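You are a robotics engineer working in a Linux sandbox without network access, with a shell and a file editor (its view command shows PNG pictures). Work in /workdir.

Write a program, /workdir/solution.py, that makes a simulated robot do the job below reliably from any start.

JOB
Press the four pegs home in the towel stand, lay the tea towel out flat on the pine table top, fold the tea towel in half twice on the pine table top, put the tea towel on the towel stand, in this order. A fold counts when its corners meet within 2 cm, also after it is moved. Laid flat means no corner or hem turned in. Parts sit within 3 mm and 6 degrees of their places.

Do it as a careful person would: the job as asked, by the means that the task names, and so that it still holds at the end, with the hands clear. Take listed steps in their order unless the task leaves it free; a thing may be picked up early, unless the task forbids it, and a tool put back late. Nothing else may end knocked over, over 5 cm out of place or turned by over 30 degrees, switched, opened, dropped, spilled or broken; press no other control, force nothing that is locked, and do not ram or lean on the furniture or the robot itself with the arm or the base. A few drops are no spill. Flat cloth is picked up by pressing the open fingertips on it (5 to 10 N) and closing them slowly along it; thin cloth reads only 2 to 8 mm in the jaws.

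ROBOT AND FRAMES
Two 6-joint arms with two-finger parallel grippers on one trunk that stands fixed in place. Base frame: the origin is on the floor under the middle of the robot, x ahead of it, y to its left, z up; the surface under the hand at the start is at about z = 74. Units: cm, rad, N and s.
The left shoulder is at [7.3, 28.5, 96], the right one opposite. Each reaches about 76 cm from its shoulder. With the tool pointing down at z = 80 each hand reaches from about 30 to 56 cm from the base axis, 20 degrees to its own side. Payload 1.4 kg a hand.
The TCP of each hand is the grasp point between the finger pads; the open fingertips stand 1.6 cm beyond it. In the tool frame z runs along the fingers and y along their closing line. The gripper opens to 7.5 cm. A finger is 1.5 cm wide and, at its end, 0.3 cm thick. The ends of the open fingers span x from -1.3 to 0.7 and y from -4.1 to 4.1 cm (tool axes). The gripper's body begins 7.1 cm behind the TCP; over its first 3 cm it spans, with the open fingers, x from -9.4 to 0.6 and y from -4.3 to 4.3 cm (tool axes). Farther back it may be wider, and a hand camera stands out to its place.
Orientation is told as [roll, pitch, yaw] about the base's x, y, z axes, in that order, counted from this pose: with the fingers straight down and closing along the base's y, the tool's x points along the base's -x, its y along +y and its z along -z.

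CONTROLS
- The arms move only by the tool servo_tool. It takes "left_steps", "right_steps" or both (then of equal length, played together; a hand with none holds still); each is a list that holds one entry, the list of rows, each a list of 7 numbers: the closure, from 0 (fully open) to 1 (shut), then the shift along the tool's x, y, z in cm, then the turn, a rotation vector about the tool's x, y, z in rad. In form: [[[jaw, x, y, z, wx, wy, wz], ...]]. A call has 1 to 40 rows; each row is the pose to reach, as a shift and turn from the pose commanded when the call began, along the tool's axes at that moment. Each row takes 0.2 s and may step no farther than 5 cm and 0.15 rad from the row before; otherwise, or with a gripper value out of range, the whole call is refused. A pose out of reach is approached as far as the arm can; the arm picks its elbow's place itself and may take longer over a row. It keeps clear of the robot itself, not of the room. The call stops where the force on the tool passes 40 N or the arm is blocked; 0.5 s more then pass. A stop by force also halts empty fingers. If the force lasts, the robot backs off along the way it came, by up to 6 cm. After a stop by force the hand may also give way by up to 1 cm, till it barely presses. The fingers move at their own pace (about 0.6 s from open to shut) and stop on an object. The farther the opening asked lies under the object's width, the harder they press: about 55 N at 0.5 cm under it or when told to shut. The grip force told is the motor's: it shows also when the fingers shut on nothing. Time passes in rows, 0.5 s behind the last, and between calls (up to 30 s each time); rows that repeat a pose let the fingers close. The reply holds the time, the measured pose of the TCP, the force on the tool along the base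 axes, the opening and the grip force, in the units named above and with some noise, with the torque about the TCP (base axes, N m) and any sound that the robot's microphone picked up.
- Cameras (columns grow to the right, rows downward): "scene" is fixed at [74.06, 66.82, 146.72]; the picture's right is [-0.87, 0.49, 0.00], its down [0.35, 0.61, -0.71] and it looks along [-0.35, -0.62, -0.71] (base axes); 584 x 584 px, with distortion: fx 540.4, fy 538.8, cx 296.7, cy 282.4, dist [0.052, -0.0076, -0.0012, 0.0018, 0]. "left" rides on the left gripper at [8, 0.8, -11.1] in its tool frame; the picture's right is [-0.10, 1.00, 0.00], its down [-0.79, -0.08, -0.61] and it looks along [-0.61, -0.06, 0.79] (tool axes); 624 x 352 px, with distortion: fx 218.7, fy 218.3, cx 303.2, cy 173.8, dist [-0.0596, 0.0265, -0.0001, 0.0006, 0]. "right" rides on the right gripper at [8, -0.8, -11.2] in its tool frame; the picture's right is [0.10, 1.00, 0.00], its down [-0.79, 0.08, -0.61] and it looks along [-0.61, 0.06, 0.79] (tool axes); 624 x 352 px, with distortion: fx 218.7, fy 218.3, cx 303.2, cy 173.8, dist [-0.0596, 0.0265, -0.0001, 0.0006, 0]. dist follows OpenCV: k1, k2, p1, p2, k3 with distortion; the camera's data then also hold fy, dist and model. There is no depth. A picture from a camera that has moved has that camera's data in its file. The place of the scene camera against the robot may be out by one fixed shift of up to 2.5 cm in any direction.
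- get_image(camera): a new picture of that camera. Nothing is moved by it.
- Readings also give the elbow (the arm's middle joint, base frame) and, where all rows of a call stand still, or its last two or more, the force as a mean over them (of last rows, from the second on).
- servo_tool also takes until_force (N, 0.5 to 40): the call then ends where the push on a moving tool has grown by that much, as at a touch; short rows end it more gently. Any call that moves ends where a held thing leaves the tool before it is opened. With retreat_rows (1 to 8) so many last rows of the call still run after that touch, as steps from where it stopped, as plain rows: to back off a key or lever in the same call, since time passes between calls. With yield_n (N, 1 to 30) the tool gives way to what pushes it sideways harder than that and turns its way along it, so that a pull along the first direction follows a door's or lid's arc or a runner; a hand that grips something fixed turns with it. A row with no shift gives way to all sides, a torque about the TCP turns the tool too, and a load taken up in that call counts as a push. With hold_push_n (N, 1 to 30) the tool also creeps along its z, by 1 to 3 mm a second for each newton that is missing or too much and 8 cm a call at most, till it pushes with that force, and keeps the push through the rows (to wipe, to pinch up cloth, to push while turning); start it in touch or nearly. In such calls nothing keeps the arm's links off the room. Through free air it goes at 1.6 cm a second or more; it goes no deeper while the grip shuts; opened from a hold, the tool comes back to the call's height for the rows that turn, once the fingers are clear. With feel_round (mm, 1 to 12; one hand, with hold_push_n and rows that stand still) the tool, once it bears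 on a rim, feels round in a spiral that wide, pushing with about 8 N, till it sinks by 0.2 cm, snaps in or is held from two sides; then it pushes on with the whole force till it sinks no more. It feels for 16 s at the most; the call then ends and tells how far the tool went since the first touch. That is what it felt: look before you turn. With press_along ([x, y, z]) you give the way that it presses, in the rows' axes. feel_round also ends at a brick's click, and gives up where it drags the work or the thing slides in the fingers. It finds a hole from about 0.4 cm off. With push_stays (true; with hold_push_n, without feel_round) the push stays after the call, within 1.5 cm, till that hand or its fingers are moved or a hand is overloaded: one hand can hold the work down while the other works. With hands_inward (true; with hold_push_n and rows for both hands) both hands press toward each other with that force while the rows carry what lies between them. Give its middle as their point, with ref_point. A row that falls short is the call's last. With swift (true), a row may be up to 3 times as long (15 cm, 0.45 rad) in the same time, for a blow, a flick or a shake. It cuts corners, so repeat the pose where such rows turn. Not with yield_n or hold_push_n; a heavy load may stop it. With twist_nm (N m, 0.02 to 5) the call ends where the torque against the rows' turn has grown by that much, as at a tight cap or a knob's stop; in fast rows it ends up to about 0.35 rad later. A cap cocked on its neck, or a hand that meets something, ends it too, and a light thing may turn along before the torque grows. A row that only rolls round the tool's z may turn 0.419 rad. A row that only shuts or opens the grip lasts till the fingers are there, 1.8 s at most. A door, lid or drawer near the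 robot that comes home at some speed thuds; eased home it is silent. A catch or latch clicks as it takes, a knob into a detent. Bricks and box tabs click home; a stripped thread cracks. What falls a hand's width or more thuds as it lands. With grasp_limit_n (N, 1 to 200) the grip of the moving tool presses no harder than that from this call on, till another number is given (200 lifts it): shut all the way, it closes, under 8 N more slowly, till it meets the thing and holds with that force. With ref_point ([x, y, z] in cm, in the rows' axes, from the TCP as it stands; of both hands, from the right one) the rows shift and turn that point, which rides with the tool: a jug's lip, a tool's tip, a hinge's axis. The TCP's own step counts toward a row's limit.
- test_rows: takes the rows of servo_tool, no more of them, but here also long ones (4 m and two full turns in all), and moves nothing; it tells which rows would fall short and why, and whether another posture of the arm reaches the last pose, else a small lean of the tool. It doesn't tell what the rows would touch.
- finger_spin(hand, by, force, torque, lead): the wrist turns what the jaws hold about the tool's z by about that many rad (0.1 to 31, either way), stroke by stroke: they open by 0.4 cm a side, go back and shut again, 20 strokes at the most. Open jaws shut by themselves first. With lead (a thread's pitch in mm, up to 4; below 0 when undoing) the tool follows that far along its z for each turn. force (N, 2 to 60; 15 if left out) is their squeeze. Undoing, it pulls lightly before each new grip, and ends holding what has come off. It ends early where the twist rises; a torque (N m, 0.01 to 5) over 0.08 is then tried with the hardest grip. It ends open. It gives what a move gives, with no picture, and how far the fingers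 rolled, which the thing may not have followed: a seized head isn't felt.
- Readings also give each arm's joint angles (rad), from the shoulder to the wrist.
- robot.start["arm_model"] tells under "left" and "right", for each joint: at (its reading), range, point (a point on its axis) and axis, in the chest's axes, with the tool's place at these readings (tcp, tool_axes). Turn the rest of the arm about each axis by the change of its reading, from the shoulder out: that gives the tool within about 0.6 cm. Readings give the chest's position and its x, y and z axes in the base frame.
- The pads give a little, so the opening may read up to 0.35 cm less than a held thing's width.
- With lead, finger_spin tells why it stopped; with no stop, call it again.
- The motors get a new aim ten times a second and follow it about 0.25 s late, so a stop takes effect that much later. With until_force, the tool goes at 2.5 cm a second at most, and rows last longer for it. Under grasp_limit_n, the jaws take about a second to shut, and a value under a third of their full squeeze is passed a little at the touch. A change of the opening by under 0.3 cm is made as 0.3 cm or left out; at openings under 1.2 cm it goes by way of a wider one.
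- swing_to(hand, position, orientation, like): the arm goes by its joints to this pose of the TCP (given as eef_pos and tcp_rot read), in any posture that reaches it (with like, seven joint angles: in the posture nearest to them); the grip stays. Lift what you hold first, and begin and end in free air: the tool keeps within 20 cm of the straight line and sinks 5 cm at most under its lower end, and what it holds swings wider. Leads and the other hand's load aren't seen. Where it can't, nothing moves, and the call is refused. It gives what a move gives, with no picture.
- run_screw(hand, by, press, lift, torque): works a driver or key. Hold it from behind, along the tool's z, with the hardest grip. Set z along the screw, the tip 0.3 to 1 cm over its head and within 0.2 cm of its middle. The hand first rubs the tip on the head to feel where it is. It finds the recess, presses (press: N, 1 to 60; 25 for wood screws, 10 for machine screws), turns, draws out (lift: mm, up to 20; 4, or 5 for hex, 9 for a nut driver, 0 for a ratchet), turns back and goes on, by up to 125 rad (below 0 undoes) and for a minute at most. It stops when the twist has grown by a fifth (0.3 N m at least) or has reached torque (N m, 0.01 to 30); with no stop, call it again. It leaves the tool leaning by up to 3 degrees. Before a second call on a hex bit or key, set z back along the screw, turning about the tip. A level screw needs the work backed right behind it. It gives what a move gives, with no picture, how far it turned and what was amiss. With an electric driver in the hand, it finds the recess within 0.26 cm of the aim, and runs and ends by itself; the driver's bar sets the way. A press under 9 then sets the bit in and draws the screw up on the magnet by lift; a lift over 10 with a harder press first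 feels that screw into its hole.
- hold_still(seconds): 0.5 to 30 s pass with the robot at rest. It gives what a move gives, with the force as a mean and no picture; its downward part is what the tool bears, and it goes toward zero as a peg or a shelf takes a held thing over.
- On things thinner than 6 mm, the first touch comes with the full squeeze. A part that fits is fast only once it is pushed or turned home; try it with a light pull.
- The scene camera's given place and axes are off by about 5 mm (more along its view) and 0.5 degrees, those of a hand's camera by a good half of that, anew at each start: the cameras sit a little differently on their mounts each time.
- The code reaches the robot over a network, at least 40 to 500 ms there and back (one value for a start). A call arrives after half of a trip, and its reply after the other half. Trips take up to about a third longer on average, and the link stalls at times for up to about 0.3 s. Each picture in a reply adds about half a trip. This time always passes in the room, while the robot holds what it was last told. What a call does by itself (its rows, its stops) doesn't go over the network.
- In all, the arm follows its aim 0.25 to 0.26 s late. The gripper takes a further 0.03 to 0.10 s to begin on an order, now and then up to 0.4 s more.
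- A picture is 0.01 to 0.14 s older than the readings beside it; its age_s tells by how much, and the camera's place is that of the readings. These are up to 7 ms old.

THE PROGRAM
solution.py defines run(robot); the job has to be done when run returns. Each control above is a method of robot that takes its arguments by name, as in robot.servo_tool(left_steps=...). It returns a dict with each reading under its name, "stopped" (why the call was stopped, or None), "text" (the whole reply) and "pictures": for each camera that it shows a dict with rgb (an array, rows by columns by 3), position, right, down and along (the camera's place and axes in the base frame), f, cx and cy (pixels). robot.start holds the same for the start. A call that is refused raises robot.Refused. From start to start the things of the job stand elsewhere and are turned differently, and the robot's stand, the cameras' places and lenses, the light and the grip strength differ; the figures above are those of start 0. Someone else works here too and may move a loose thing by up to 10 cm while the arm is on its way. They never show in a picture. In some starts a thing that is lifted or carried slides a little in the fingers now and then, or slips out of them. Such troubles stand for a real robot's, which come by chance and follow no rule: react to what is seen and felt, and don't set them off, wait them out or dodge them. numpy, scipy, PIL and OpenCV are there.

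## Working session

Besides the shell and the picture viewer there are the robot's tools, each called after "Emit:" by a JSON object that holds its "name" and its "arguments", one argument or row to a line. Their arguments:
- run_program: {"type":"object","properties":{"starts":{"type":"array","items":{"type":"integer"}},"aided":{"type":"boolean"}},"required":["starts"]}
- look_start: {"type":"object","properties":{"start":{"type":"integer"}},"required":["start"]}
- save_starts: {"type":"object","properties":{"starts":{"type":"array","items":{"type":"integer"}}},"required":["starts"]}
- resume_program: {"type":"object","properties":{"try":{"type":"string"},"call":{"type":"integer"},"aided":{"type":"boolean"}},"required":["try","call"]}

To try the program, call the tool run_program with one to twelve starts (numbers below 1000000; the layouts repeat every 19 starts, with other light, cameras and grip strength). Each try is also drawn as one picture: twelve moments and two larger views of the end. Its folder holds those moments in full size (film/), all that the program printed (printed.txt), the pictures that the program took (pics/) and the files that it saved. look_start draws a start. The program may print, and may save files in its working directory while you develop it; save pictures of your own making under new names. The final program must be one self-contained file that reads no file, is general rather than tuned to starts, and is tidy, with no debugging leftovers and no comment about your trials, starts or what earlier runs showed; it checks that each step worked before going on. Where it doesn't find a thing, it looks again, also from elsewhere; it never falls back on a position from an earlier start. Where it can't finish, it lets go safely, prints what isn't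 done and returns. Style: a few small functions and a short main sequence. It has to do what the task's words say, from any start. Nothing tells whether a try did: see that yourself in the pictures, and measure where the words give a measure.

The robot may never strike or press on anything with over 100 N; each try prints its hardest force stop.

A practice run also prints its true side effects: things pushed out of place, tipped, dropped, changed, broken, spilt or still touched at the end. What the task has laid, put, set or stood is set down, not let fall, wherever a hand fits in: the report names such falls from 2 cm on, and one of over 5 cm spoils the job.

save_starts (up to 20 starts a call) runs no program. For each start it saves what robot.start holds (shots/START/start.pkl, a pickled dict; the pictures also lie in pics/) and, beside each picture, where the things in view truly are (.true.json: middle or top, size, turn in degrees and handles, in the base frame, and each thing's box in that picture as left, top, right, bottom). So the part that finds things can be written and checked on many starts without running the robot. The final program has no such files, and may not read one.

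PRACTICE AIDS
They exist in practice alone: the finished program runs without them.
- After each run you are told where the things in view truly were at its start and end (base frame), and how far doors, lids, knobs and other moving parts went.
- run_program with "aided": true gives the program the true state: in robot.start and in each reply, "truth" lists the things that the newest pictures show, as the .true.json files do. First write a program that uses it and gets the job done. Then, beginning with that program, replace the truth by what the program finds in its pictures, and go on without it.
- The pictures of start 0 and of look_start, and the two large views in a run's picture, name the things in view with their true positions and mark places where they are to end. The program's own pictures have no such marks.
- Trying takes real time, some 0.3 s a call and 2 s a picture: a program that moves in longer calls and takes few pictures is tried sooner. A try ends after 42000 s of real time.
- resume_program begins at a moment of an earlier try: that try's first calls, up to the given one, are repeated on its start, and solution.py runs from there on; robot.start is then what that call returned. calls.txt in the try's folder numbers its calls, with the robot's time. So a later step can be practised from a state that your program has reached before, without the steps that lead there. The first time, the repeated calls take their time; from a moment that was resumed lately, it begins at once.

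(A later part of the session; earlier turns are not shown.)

```bash
cd /workdir && ls && cat build.sh && wc -l src/*.py dev/*.py
```

```text
__pycache__
build.sh
dev
pics
runs
shots
solution.py
src
start0
view
#!/bin/bash
cd /workdir; cat src/p*.py dev/debug.py "$@" > solution.py; python3 -m py_compile solution.py; date
    75 src/p1_base.py
    93 src/p2_view.py
   114 src/p3_find.py
   149 src/p5_arm.py
    84 src/p6_cell.py
   149 src/p7_pegs.py
     6 src/p9_main.py
    12 dev/an.py
     8 dev/an2.py
    31 dev/c1.py
    21 dev/c2.py
    24 dev/c3.py
    23 dev/c4.py
    41 dev/c5.py
    72 dev/c6.py
     1 dev/cases.py
    57 dev/clib.py
    48 dev/debug.py
    27 dev/dv.py
    23 dev/e1.py
     6 dev/e2.py
    28 dev/geo.py
    25 dev/k1.py
    27 dev/k2.py
    41 dev/k3.py
     3 dev/k4.py
    19 dev/k5.py
     3 dev/k6.py
    23 dev/k7.py
    36 dev/kin.py
   162 dev/klib.py
     8 dev/near.py
    18 dev/sh.py
    19 dev/sheet.py
     8 dev/stack.py
    19 dev/t1.py
    21 dev/t10.py
    13 dev/t11.py
    24 dev/t12.py
     8 dev/t13.py
    11 dev/t14.py
    28 dev/t15.py
    47 dev/t16.py
    13 dev/t17.py
    13 dev/t18.py
     3 dev/t19.py
    16 dev/t2.py
    15 dev/t3.py
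    12 dev/t4.py
    16 dev/t5.py
    42 dev/t6.py
    18 dev/t7.py
    14 dev/t8.py
     9 dev/t9.py
    16 dev/top.py
    75 dev/track.py
    23 dev/x1.py
    15 dev/x2.py
    12 dev/x3.py
    46 dev/x4.py
    12 dev/x5.py
    85 dev/xlib.py
  2110 total
```

```bash
cd /workdir && cat src/p1_base.py src/p2_view.py src/p5_arm.py src/p6_cell.py
```

```text
"""Pegs into the towel stand, tea towel laid flat, folded twice and put on the stand."""
import copy
import itertools
from functools import partial

import cv2
import numpy as np
from scipy.optimize import least_squares
from scipy.spatial.transform import Rotation

TABLE = 74.0
BOARD = TABLE + 1.7
BOARD_HALF, HOLE_HALF, HOLE_RADIUS = 14.0, 12.25, 0.92
PEG_LENGTH, PEG_RADIUS = 6.0, 0.9
UP = np.array([0.0, 0.0, 1.0])
DOWN = np.diag([-1.0, 1.0, -1.0])
RANDOM = np.random.default_rng(0)


class Trouble(Exception):
    """A step could not be done."""


# ---------------------------------------------------------------- geometry

def rot(vector):
    return Rotation.from_rotvec(np.array(vector, float)).as_matrix()


def rotvec(matrix):
    return Rotation.from_matrix(matrix).as_rotvec()


def norm(vector):
    return np.linalg.norm(vector, axis=-1)


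def unit(vector):
    return vector / (norm(vector)[..., None] + 1e-9)


def at(point, z):
    return np.array([point[0], point[1], z], float)


def way(degrees):
    """The level direction with this heading."""
    angle = np.radians(degrees)
    return np.stack([np.cos(angle), np.sin(angle), 0 * angle], -1)


def heading(vector):
    return np.degrees(np.arctan2(vector[1], vector[0]))


def motion(pivot, vector):
    """The turn by a rotation vector about pivot, as a 4 x 4 matrix."""
    matrix = np.eye(4)
    matrix[:3, :3] = rot(vector)
    matrix[:3, 3] = pivot - matrix[:3, :3] @ pivot
    return matrix


def moved(matrix, point, axes):
    return matrix[:3, :3] @ point + matrix[:3, 3], matrix[:3, :3] @ axes


def lean(towards, degrees):
    """The turn that swings downward fingers towards a heading."""
    return rot(way(towards - 90.0) * np.radians(degrees))


def hand(facing):
    """Fingers straight down, the hand's camera looking towards this heading."""
    return rot(UP * np.radians(facing)) @ DOWN


# ---------------------------------------------------------------- pictures

class View:
    """A picture with the place of its camera."""

    def __init__(self, picture):
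        self.rgb = picture["rgb"].astype(np.float32)
        self.eye = np.array(picture["position"], float)
        self.axes = np.array([picture[k] for k in ("right", "down", "along")], float)
        self.focal, self.middle = np.array([picture["f"], picture["fy"]]), np.array([picture["cx"], picture["cy"]])
        self.dist = picture["dist"]
        self.hidden = np.zeros(self.rgb.shape[:2], np.uint8)

    def corrected(self, error, shift=0.0):
        view, (eye, axes) = copy.copy(self), moved(error, self.eye, self.axes.T)
        view.eye, view.axes = eye + shift, axes.T
        return view

    def project(self, points):
        local = (np.asarray(points) - self.eye) @ self.axes.T
        depth = np.maximum(local[..., 2], 1e-3)
        x, y = np.clip(local[..., 0] / depth, -3, 3), np.clip(local[..., 1] / depth, -3, 3)
        k1, k2, p1, p2, k3 = self.dist
        r2 = np.minimum(x * x + y * y, 3.5)
        gain = 1 + r2 * (k1 + r2 * (k2 + r2 * k3))
        u = x * gain + 2 * p1 * x * y + p2 * (r2 + 2 * x * x)
        v = y * gain + 2 * p2 * x * y + p1 * (r2 + 2 * y * y)
        return np.stack([u, v], -1) * self.focal + self.middle

    def slide(self, points, z):
        """The points moved along their lines of sight to the height z."""
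        rays = np.asarray(points) - self.eye
        return self.eye + rays * (z - self.eye[2]) / rays[..., 2:]

    def hide(self, points, margin=7):
        """Marks the convex hull of the points as not to be looked at."""
        hull = cv2.convexHull(np.round(self.project(points)).astype(np.int32))
        cv2.fillConvexPoly(self.hidden, hull, 1)
        cv2.polylines(self.hidden, [hull], True, 1, margin)

    def tones(self, blur):
        """The blurred colours over the brightness around them; not a number where hidden."""
        around = cv2.blur(cv2.blur(self.rgb.mean(2), (31, 31)), (31, 31)) + 20
        tones = cv2.GaussianBlur(self.rgb, (0, 0), blur) / around[..., None]
        tones[self.hidden > 0] = np.nan
        return tones


def sample(image, pixels):
    pixels = pixels.astype(np.float32)
    return cv2.remap(image, pixels[..., 0], pixels[..., 1], cv2.INTER_LINEAR, borderValue=(np.nan,) * 4)


def edge_merit(view, outlines, merit, blur):
    """How well each point of each convex outline lies on an edge; merit judges the tones inside and outside."""
    pixels, tones = view.project(outlines), view.tones(blur)
    outward = unit(np.gradient(pixels, axis=1)[..., ::-1] * [1, -1])
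    sense = np.sign(((pixels - pixels.mean(1, keepdims=True)) * outward).sum((1, 2)))
    outward *= 1.4 * blur * sense[:, None, None]
    return np.nan_to_num(merit(sample(tones, pixels - outward), sample(tones, pixels + outward)))


def fit(view, outline, merit, guess, spread, blur=2.0, count=3000):
    """Searches guess +- spread for the values whose outline lies best on edges. Gives them and their merit."""
    guess, spread = np.array(guess, float), np.array(spread, float)
    tries = guess + spread * RANDOM.uniform(-1, 1, (count, len(guess)))
    for width in np.geomspace(blur, 0.8, 9):
        merits = edge_merit(view, outline(tries), merit, width).mean(1)
        best = tries[np.argsort(-merits)[:24]]
        pick = RANDOM.integers(0, len(best), (3, 600))
        tries = best[pick[0] // 2] + 0.6 * (best[pick[1]] - best[pick[2]])
        tries += 0.008 * width * spread * RANDOM.normal(size=tries.shape)
        tries = np.clip(np.r_[best, tries], guess - spread, guess + spread)
    note(view, outline(best[:1])[0], merits.max(), best[0])
    return best[0], merits.max()


def black_inside(inside, outside):
    return np.tanh(np.maximum(0.8 - inside.sum(-1) / (outside.sum(-1) + 1e-3), 0) / 0.3)


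def browner_inside(inside, outside):
    return np.tanh((outside - inside) @ [-0.1, 0.6, 0.5] / 0.2)


def any_edge(inside, outside):
    return np.tanh(norm(outside - inside) / 0.4)


def note(*a):
    pass


# ---------------------------------------------------------------- the arms

FINGER = 1.6
STIFFNESS = 1900.0, 7800.0, 7800.0


class Arm:
    """One arm. A pose is a pair of the TCP's place and the tool's axes, corrected for the wrist's measured twist."""

    def __init__(self, robot, side):
        self.robot, self.side, self.state = robot, side, robot.start
        self.root = at(robot.start["arm_model"][side]["point"][0], robot.start["chest position"][2])
        self.twist, self.jaw = np.zeros(3), float(self.width() < 7)
        self.command, self.sounds = self.reading(), ""

    def width(self):
        return self.state[self.side + "_gripper_width"]

    def reading(self):
        turn = Rotation.from_euler("xyz", self.state[self.side + "_tcp_rot"]).as_matrix() @ DOWN
        return np.array(self.state[self.side + "_eef_pos"], float), turn

    def joints(self, point, turn):
        """For a pose: the places of shoulder, wrist and hub, and the axes of the two joints between the last two."""
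        hub = point - 16.55 * turn[:, 2] - 4.4 * turn[:, 0]
        out = unit(at(hub - self.root, 0))
        across = np.cross(UP, out)
        down = unit(turn[:, 2] - across * (turn[:, 2] @ across))
        return self.root + 2 * out, hub - 7.4 * down, hub, across, np.cross(across, down)

    def reaches(self, point, turn, margin=1.5):
        point, turn = self.as_read(point, turn)
        shoulder, wrist, hub, across, back = self.joints(point, turn)
        span, out = min(norm(wrist - shoulder), 51.5), np.cross(across, UP)
        forearm = np.arctan2((wrist - shoulder)[2], (wrist - shoulder) @ out) - np.arccos((span - 62 / span) / 50.4)
        pitch = np.arctan2((hub - wrist) @ out, (wrist - hub)[2])
        return span < 51.45 - margin and forearm - pitch < 0.17 and back @ turn[:, 0] > np.cos(2.0)

    def error(self, point, turn, twist):
        """What takes a pose as read to the true one if the wrist's joints are off by twist.

        The readings are right in place, though not in angle, for fingers that point straight down ahead."""
        def bend(point, turn):
            _, wrist, hub, across, back = self.joints(point, turn)
            return motion(wrist, twist[1] * across) @ motion(hub, twist[0] * back + twist[2] * turn[:, 2])

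        ahead, error = self.root + [35, 0, -15], bend(point, turn)
        error[:3, 3] += ahead - moved(bend(ahead, DOWN), ahead, DOWN)[0]
        return error

    def as_true(self, point, turn):
        return moved(self.error(point, turn, self.twist), point, turn)

    def as_read(self, point, turn):
        pose = point, turn
        for _ in range(2):
            pose = moved(np.linalg.inv(self.error(*pose, self.twist)), point, turn)
        return pose

    def pose(self):
        return self.as_true(*self.reading())

    def goal(self):
        return self.as_true(*self.command)

    def outward(self, point, tilt):
        """The pose at point whose fingers lean away from the shoulder by tilt."""
        facing = heading(np.asarray(point) - self.root)
        return np.array(point, float), lean(facing, tilt) @ hand(facing)

    def least_tilt(self, point, least=5):
        return next((t for t in range(least, 60, 2) if self.reaches(*self.outward(point, t))), 60)

    def pressing(self, point, turn, force):
        """The pose to command so that the soft joints press straight down with force at this pose."""
        shoulder, wrist = self.joints(point, turn)[:2]
        pose = point, turn
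        for pivot, stiffness in zip((wrist, self.state[self.side + "_elbow"], shoulder), STIFFNESS):
            pose = moved(motion(pivot, np.cross(point - pivot, -force * UP) / stiffness), *pose)
        return pose

    def rows(self, poses, jaw):
        origin, axes = self.command
        poses = [self.as_read(*pose) for pose in poses]
        self.command = poses[-1]
        self.jaw = self.jaw if jaw is None else jaw
        return [[[self.jaw, *(axes.T @ (point - origin)), *rotvec(axes.T @ turn)] for point, turn in poses]]

    def move(self, *poses, **options):
        move({self: poses}, **options)

    def grip(self, jaw):
        play({self: [self.goal()] * 2}, jaw)

    def shift(self, vector, **options):
        point, turn = self.goal()
        self.move((point + vector, turn), **options)

    def anchor(self):
        """In free air: makes the commanded pose known again."""
        point, turn = self.command = self.reading()
        angles = Rotation.from_matrix(turn @ DOWN).as_euler("xyz")
        self.state = self.robot.swing_to(hand=self.side, position=list(point), orientation=list(angles),
                                         like=self.state[self.side + "_joint angles"])

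    def look(self):
        view = View(self.robot.get_image(camera=self.side)["pictures"][self.side])
        point, turn = self.reading()
        parts = [itertools.product((-9, -0.2), (-5.3, 5.3), (-7, -10))]
        for side in (-1, 1):
            inner = side * self.width() / 2
            parts.append([*itertools.product((-1.3, 0.8), (inner, inner + side * 0.4), [1.8]),
                          *itertools.product((-4, 0.8), (inner, inner + side * 2.6), [-6]),
                          *itertools.product((-9, 0.5), (inner - side * 2, inner + side * 2.6), [-7.5])])
        for part in parts:
            view.hide(point + np.array(list(part)) @ turn.T)
        return view.corrected(self.error(point, turn, self.twist))


def play(paths, jaw=None, **options):
    """Runs one row for each pose of each arm's path."""
    for first in range(0, max(map(len, paths.values())), 40):
        steps = {arm.side + "_steps": arm.rows(path[first:first + 40], jaw) for arm, path in paths.items()}
        reply = next(iter(paths)).robot.servo_tool(**steps, **options)
        for arm in paths:
            arm.state = reply
            arm.sounds += reply.get("heard") or ""
        stopped = reply["stopped"] or next((key for key in reply if "out of reach" in key), None)
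        if stopped:
            for arm in paths:
                arm.command = arm.reading()
            raise Trouble(stopped)


def between(first, last, share):
    return first[0] + share * (last[0] - first[0]), first[1] @ rot(share * rotvec(first[1].T @ last[1]))


def move(stations, jaw=None, step=4.0, rest=1):
    """Takes the arms together through their lists of poses, in straight lines."""
    paths = {arm: [arm.goal()] for arm in stations}
    for poses in zip(*stations.values()):
        legs = [(path[-1], pose) for path, pose in zip(paths.values(), poses)]
        count = 1 + int(max(max(norm(b[0] - a[0]) / step, norm(rotvec(a[1].T @ b[1])) / 0.13) for a, b in legs))
        for path, leg in zip(paths.values(), legs):
            path += [between(*leg, (i + 1) / count) for i in range(count)]
    play({arm: path[1:] + path[-1:] * rest for arm, path in paths.items()}, jaw)


# ---------------------------------------------------------------- the workplace

class Cell:
    """Both arms, the scene camera and what is known of the stand."""

    def __init__(self, robot):
        self.robot, self.left, self.right = robot, Arm(robot, "left"), Arm(robot, "right")
        self.scene_error, self.stand = (np.eye(4), np.zeros(3)), None

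    def scene(self):
        return View(self.robot.get_image(camera="scene")["pictures"]["scene"]).corrected(*self.scene_error)

    def park(self, *arms, jaw=None):
        move({arm: [arm.outward(at([29, 0.85 * arm.root[1]], 99), 10)] for arm in arms}, jaw)

    def stand_views(self):
        yield self.scene()
        for place, tilt in (([30, 26, 104], 20), ([36, 42, 106], 25), ([38, 14, 102], 20)):
            self.left.move(self.left.outward(place, tilt))
            yield self.left.look()

    def locate_stand(self):
        for view in self.stand_views():
            self.stand = find_stand(view)
            if self.stand is not None:
                return self.stand
        raise Trouble("the stand is not to be seen")


def sight_holes(view, tilt):
    board = fit_board(view, tilt)
    guesses = [] if board is None else on_board(board[None], square([0, 0, 0], HOLE_HALF, 0))[0]
    holes = [find_hole(view, guess, 1.6, least=0.25) for guess in guesses]
    return np.array([hole for hole in holes if hole is not None]).reshape(-1, 3)


def solve_mounts(stand, sightings):
    """Fits the stand, a twist for each of the three cameras and a shift for each picture to the holes seen."""
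    def misses(values):
        holes = square(values[:3], HOLE_HALF, BOARD)
        twists, shifts = values[3:12].reshape(3, 3), values[12:].reshape(-1, 3)
        errors = [twists / [[0.008], [0.07], [0.07]]]
        for (camera, error, view, seen), shift in zip(sightings, shifts):
            nearest = holes[norm(seen[:, None] - square(stand, HOLE_HALF, BOARD)).argmin(1)]
            errors += [(view.corrected(error(twists[camera]), shift).project(nearest) - view.project(seen)) / 0.5,
                       shift / (0.3 if camera else 1.5)]
        return np.concatenate([np.ravel(error) for error in errors])

    result = least_squares(misses, np.r_[stand, np.zeros(9 + 3 * len(sightings))], loss="soft_l1", x_scale="jac")
    log('shifts', result.x[15:])
    return result.x[:3], result.x[3:12].reshape(3, 3), result.x[12:15], result.cost


def calibrate(cell):
    """Measures from the stand's holes how the scene camera and the wrists truly sit."""
    left, right = cell.left, cell.right
    for veer in (0, -14, 14):
        cell.park(left, right, jaw=1.0)
        stand, sightings = cell.locate_stand(), []
        for arm, place, tilt in ((right, [35, stand[1] - 32, 100], 32), (right, [42, stand[1] - 29, 94], 42),
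                                 (left, [30, stand[1] - 9, 101], 17), (left, [35, stand[1] + 10, 97], 20)):
            if arm is left:
                cell.park(right)
            facing = heading(at(stand, 0) - place) + veer
            arm.move((np.array(place), lean(facing, tilt) @ hand(facing)))
            view = arm.look()
            sightings.append((1 + (arm is right), partial(arm.error, *arm.reading()), view, sight_holes(view, 8)))
        cell.park(left)
        view = cell.scene()
        sightings.insert(0, (0, partial(motion, view.eye), view, sight_holes(view, 0)))
        stand, twists, shift, cost = solve_mounts(stand, sightings)
        counts = [len(sighting[3]) for sighting in sightings]
        log("calibration", stand, np.degrees(twists), shift, cost, counts, truth('towel stand')[:1] and truth('towel stand')[0]['centre'])
        if cost < 45 and min(sum(counts[1:3]), sum(counts[3:])) >= 5:
            cell.stand, cell.scene_error = stand, (motion(view.eye, twists[0]), shift)
            left.twist, right.twist = twists[1:]
            return
    raise Trouble("the cameras could not be matched to the stand")


def log(*a):
    pass
```

```bash
cd /workdir && cat src/p3_find.py src/p7_pegs.py src/p9_main.py
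```

```text
# ---------------------------------------------------------------- finding the stand and the pegs

def square(stand, half, z):
    """The corners of a square about the middle of a stand, which is given as x, y and heading."""
    return at(stand, z) + half * np.sqrt(2) * way(stand[2] + 45 + 90 * np.arange(4.0))


def on_board(values, points):
    """Points given about the middle of a board's top, for each row of values: x, y, z, heading and two tilts."""
    axes = Rotation.from_euler("zxy", values[:, 3:], degrees=True).as_matrix()
    return values[:, None, :3] + points @ axes.swapaxes(1, 2)


def fit_board(view, tilt):
    """The place of the stand's board as a view shows it, seemingly tilted by up to tilt; or None."""
    out = way(np.repeat(90 * np.arange(4.0), 14))
    rim = BOARD_HALF * out + np.tile(np.linspace(-1, 1, 14), 4)[:, None] * (BOARD_HALF - 0.7) * np.cross(UP, out)

    def outline(v):
        top = on_board(v, rim)
        facing = ((view.eye - top) * (on_board(v, rim + out) - top)).sum(-1) > 0
        return top - (BOARD - TABLE) * facing[..., None] * UP

    found, _ = fit(view, outline, browner_inside, [54, 32, BOARD, 0, 0, 0], [17, 24, 0, 47, 0, 0], blur=6, count=9000)
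    for blur in (4, 2):
        found, merit = fit(view, outline, browner_inside, found, [2.5, 2.5, 3, 5, tilt, tilt], blur)
    return found if merit > 0.4 else None


def find_stand(view):
    """The stand's x, y and heading, or None."""
    found = fit_board(view, 0)
    return None if found is None else np.r_[view.slide(found[:3], BOARD)[:2], found[3]]


def find_hole(view, guess, spread, least=0.45):
    """The middle of a hole near guess and at its height, or None."""
    rim = guess + HOLE_RADIUS * way(np.arange(0, 360, 10.0))
    shift, merit = fit(view, lambda v: rim + v[:, None], black_inside, [0, 0, 0], [spread, spread, 0], blur=1.5)
    return guess + shift if merit > least else None


def peg_outline(eye, middles, axes):
    """Outlines of pegs with these middles and directions."""
    axes = np.broadcast_to(unit(axes), middles.shape)
    side = PEG_RADIUS * unit(np.cross(axes, eye - middles))
    near, half = np.cross(side, axes), PEG_LENGTH / 2 - 0.05
    level = ((eye - middles) * axes).sum(1)[:, None]
    angles = np.linspace(0.25, np.pi - 0.25, 9)[:, None, None]
    run = np.linspace(0.4 - half, half - 0.4, 11)[:, None, None]
    parts = []
    for end in (1, -1):
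        bulge = end * np.sign(level + end * half) * near
        parts += [end * (side * np.cos(angles) - half * axes) + bulge * np.sin(angles), end * (run * axes - side)]
    return middles[:, None] + np.concatenate(parts).swapaxes(0, 1)


def peg_edge(inside, outside):
    """An edge with bare wood inside it."""
    red, green, blue = np.moveaxis(inside / (inside.sum(-1, keepdims=True) + 0.1), -1, 0)
    return any_edge(inside, outside) * np.clip((red - blue) / 0.06, 0, 1) * np.clip((0.2 - red + green) / 0.05, 0, 1)


def find_standing_peg(view, foot, spread, count=3000, least=0.2):
    """The foot of an upright peg within spread of foot and at its height, or None."""
    def outline(v):
        return peg_outline(view.eye, v, UP)

    rise = PEG_LENGTH / 2 * UP
    middle, _ = fit(view, outline, peg_edge, foot + rise, at(spread * np.ones(2), 0), count=count)
    middle, merit = fit(view, outline, peg_edge, middle, [0.6, 0.6, 0.6], blur=1.2, count=1000)
    return at(middle, foot[2]) if merit > least else None


def find_foot(view, foot):
    """Where the foot of the upright peg in the fingers shows, near the given place; that place if it doesn't."""
    rim = np.roll(peg_outline(view.eye, (foot + PEG_LENGTH / 2 * UP)[None], UP)[0], 2, axis=0)[:13]
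    shift, merit = fit(view, lambda v: rim + v[:, None], any_edge, [0, 0, 0], [0.7, 0.7, 0], blur=1.5, count=1000)
    return foot + shift if merit > 0.2 else foot


def find_miss(view, foot, hole):
    """The way from a peg's foot on the board to the hole under it, by the black crescent beside the foot."""
    away = unit(at(foot - view.eye, 0))
    axes, patch = np.array([away, np.cross(UP, away)]), np.float32([[3, 3], [3, -3], [-3, -3], [-3, 3]])
    corners = view.project(foot + patch @ axes).astype(np.float32)
    grid = np.stack(np.meshgrid(*map(np.arange, corners.min(0).round(), corners.max(0))), -1).astype(np.float32)
    u, v = np.moveaxis(cv2.perspectiveTransform(grid, cv2.getPerspectiveTransform(corners, patch)), -1, 0).astype(float)
    guess, distance = axes @ (hole - foot), away @ (foot - view.eye)
    used = ((np.hypot(u - guess[0], v - guess[1]) < 1.45) | (np.hypot(u, v) < 1.3)) & (u < 0.7)
    grey = sample(view.rgb.mean(2), grid)[used]
    grey, shade = grey / np.median(grey), np.exp(-(v / 0.7) ** 2)

    def drawn(edge, blur):
        return cv2.GaussianBlur(np.clip(0.5 - edge / (np.hypot(*np.gradient(edge)) + 1e-6), 0, 1), (0, 0), blur)

    def misfit(x):
        du, dv = u - x[0], v - x[1]
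        peg_rim = np.hypot(np.minimum(du, 0), dv) - PEG_RADIUS * (1 + np.maximum(du, 0) / distance)
        peg = drawn(peg_rim, x[4])
        board = 1 - drawn(np.minimum(peg_rim, np.hypot(du - x[2], dv - x[3]) - HOLE_RADIUS), x[4])
        tones = [peg * k for k in (1, v, v * v, shade)] + [board * k for k in (1, u, v, v * v, shade, u * shade)]
        tones, rest = np.stack(tones, -1)[used], grey - 0.13 * (1 - board - peg)[used]
        return np.r_[tones @ np.linalg.lstsq(tones, rest, rcond=None)[0] - rest, 2 * x[:2], 2 * (x[4] - 0.8)]

    bounds = [-1, -1, -3, -3, 0.4], [1, 1, 3, 3, 1.5]
    best = min((least_squares(misfit, [0, 0, *np.clip(start, -2, 2), 0.8], bounds=bounds, loss="soft_l1", f_scale=0.1,
                              x_scale=0.1, max_nfev=25) for start in (guess, [-0.3, 0.3], [-0.3, -0.3])),
               key=lambda result: result.cost)
    chamfer = 0.17 * min(distance / (view.eye - foot)[2], 1.6)
    log('   fit', best.x, best.cost)
    return (best.x[2:4] + [chamfer, 0]) @ axes


# ---------------------------------------------------------------- the pegs

GRIP_HEIGHT = 4.0
TRAY_FLOOR = TABLE + 0.4
RELAY = np.array([40.0, -4.0, TABLE])


def holds_peg(arm):
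    return 1.4 < arm.width() < 2.1


def over_peg(arm, foot, height, tilt):
    """The pose that puts the middle of the pads on the upright through foot, so high above it."""
    point, turn = arm.outward(foot + height * UP, tilt)
    return point + 0.6 * turn[:, 0], turn


def take_standing_peg(arm, foot, tilt):
    """Grips an upright peg. Gives where its foot is in the tool's axes."""
    for height, spread in ((11.5, 2.2), (8.0, 1.0)):
        arm.move(over_peg(arm, foot, height, tilt), jaw=0.5)
        foot = find_standing_peg(arm.look(), foot, spread)
        if foot is None:
            raise Trouble("the peg is no longer where it was")
    arm.move(over_peg(arm, foot, GRIP_HEIGHT, tilt), step=2)
    arm.grip(1.0)
    point, turn = arm.pose()
    return (turn.T @ (foot - point)) * [1, 0, 1]


def carrying(arm, drop, foot, tilt):
    """The pose that brings the held peg's foot, at drop in the tool's axes, to this place."""
    if not holds_peg(arm):
        raise Trouble("the peg is not in the fingers")
    turn = arm.outward(foot, tilt)[1]
    return foot - turn @ drop, turn


def stand_peg(arm, drop, tilt):
    """Stands the held peg between the two hands."""
    arm.move(carrying(arm, drop, RELAY + 3 * UP, tilt))
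    arm.look(); log("carried", arm.width(), pegs_near(arm))
    arm.move(carrying(arm, drop, RELAY - 0.7 * UP, tilt), step=1)
    arm.grip(0.5)
    arm.shift(8 * UP, step=2)


def peg_in_tray(arm):
    for place in ([41, -24], [41, -35], [45, -29], [42, -15]):
        arm.move(arm.outward(at(place, 92), -4), jaw=0.5)
        foot = find_standing_peg(arm.look(), at(place, TRAY_FLOOR), np.array([7.5, 10]), count=12000, least=0.62)
        if foot is not None:
            return foot
    raise Trouble("no peg is to be seen")


def fetch_peg(cell):
    """The right hand brings a peg from the tray to the left one. Gives its foot."""
    right = cell.right
    foot = peg_in_tray(right)
    drop = take_standing_peg(right, foot, 5)
    right.shift(7 * UP, step=2)
    right.move((at(RELAY, right.goal()[0][2]), right.outward(RELAY, 5)[1]))
    stand_peg(right, drop, 5)
    foot = find_standing_peg(right.look(), RELAY, 2.0)
    cell.park(right)
    if foot is None:
        raise Trouble("the peg did not stay upright")
    return foot


def held_foot(arm, drop):
    point, turn = arm.pose()
    return point + turn @ drop


def touch_down(arm, point, turn):
    """Comes down on point always by the same way, so that friction and play in the joints leave the same error."""
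    out, aside = unit(at(point - arm.root, 0)), turn[:, 1]
    arm.move((at(arm.goal()[0], point[2] + 2.4), turn), (point + 2.6 * UP - 1.5 * out + 1.3 * aside, turn),
             (point + 1.3 * UP, turn), (point + 0.6 * UP, turn), (point - 0.1 * UP, turn),
             arm.pressing(point - 0.3 * UP, turn, 3.0), step=1.6)


def press_home(arm, turn, level):
    """Tries the peg with a light push and, if it sinks under level, presses until it snaps. Tells whether it is in."""
    start, arm.sounds = arm.pose()[0], ""
    for force in (13, 22, 31):
        arm.move(arm.pressing(start - 0.5 * UP, turn, force), step=2.5, rest=2)
        z = arm.pose()[0][2]
        arm.move(arm.pressing(at(start, level - 0.8), turn, 1.0), step=3)
        log("press", force, z - level, arm.pose()[0][2] - level)
        if "snap" in arm.sounds or arm.pose()[0][2] > level - 0.35:
            break
    return "snap" in arm.sounds or arm.pose()[0][2] < level - 0.35


def work_peg_in(arm, drop, hole, tilt):
    """Sets the held peg a little beyond the hole, sees the miss, and corrects it until the peg goes home."""
    point, turn = carrying(arm, drop, hole + 0.9 * unit(at(hole - arm.root, 0)), tilt)
    level, first, aims = 0, hole, []
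    for _ in range(10):
        touch_down(arm, point, turn)
        foot, height = held_foot(arm, drop), arm.pose()[0][2]
        miss = find_miss(arm.look(), foot, at(hole, foot[2]))
        level, hole = max(level, height), foot + miss
        log("peck", miss, 'foot', foot - first, 'hole', hole - first, 'land', arm.pose()[0] - point, arm.width(), pegs_near(arm))
        if not holds_peg(arm) or norm((hole - first)[:2]) > 1.3:
            break
        if (height < level - 0.15 or norm(miss) < 0.22) and press_home(arm, turn, level):
            return True
        aims.append(point + miss)
        point = np.mean(aims[-3:], axis=0)
    return False


def insert_peg(cell, foot, hole):
    arm = cell.left
    tilt = arm.least_tilt(hole + (GRIP_HEIGHT + 2.5) * UP, 10)
    drop = take_standing_peg(arm, foot, tilt)
    arm.shift(4 * UP, step=2)
    point, turn = arm.pose()
    drop = turn.T @ (find_foot(arm.look(), held_foot(arm, drop)) - point)
    log("held", drop, tilt, pegs_near(arm))
    out = unit(at(hole - arm.root, 0))
    above = carrying(arm, drop, hole + 5.5 * UP - (tilt - 10) / 12 * out, tilt)
    arm.move((at(arm.goal()[0], above[0][2]), arm.goal()[1]), above)
    hole = find_hole(arm.look(), hole, 2.5)
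    if hole is not None:
        arm.move(carrying(arm, drop, hole + 2.5 * UP, tilt))
        hole = find_hole(arm.look(), hole, 1.2)
    if hole is None or not work_peg_in(arm, drop, hole, tilt):
        arm.move((at(arm.goal()[0], above[0][2]), arm.goal()[1]), carrying(arm, drop, RELAY + 7 * UP, tilt))
        stand_peg(arm, drop, tilt)
        raise Trouble("the peg did not go into its hole")
    log('home', held_foot(arm, drop) - hole)
    arm.grip(0.5)
    arm.move((arm.goal()[0] + 3 * UP - out, above[1]), above, step=2)
    arm.look(); log('DONE', pegs_near(arm))
    cell.park(arm)


def press_pegs(cell):
    for k in np.argsort(-norm(square(cell.stand, HOLE_HALF, BOARD) - cell.left.root)):
        foot = fetch_peg(cell)
        cell.locate_stand(); log('stand', cell.stand)
        insert_peg(cell, foot, square(cell.stand, HOLE_HALF, BOARD)[k])


def run(robot):
    cell = Cell(robot)
    calibrate(cell)
    press_pegs(cell)
```

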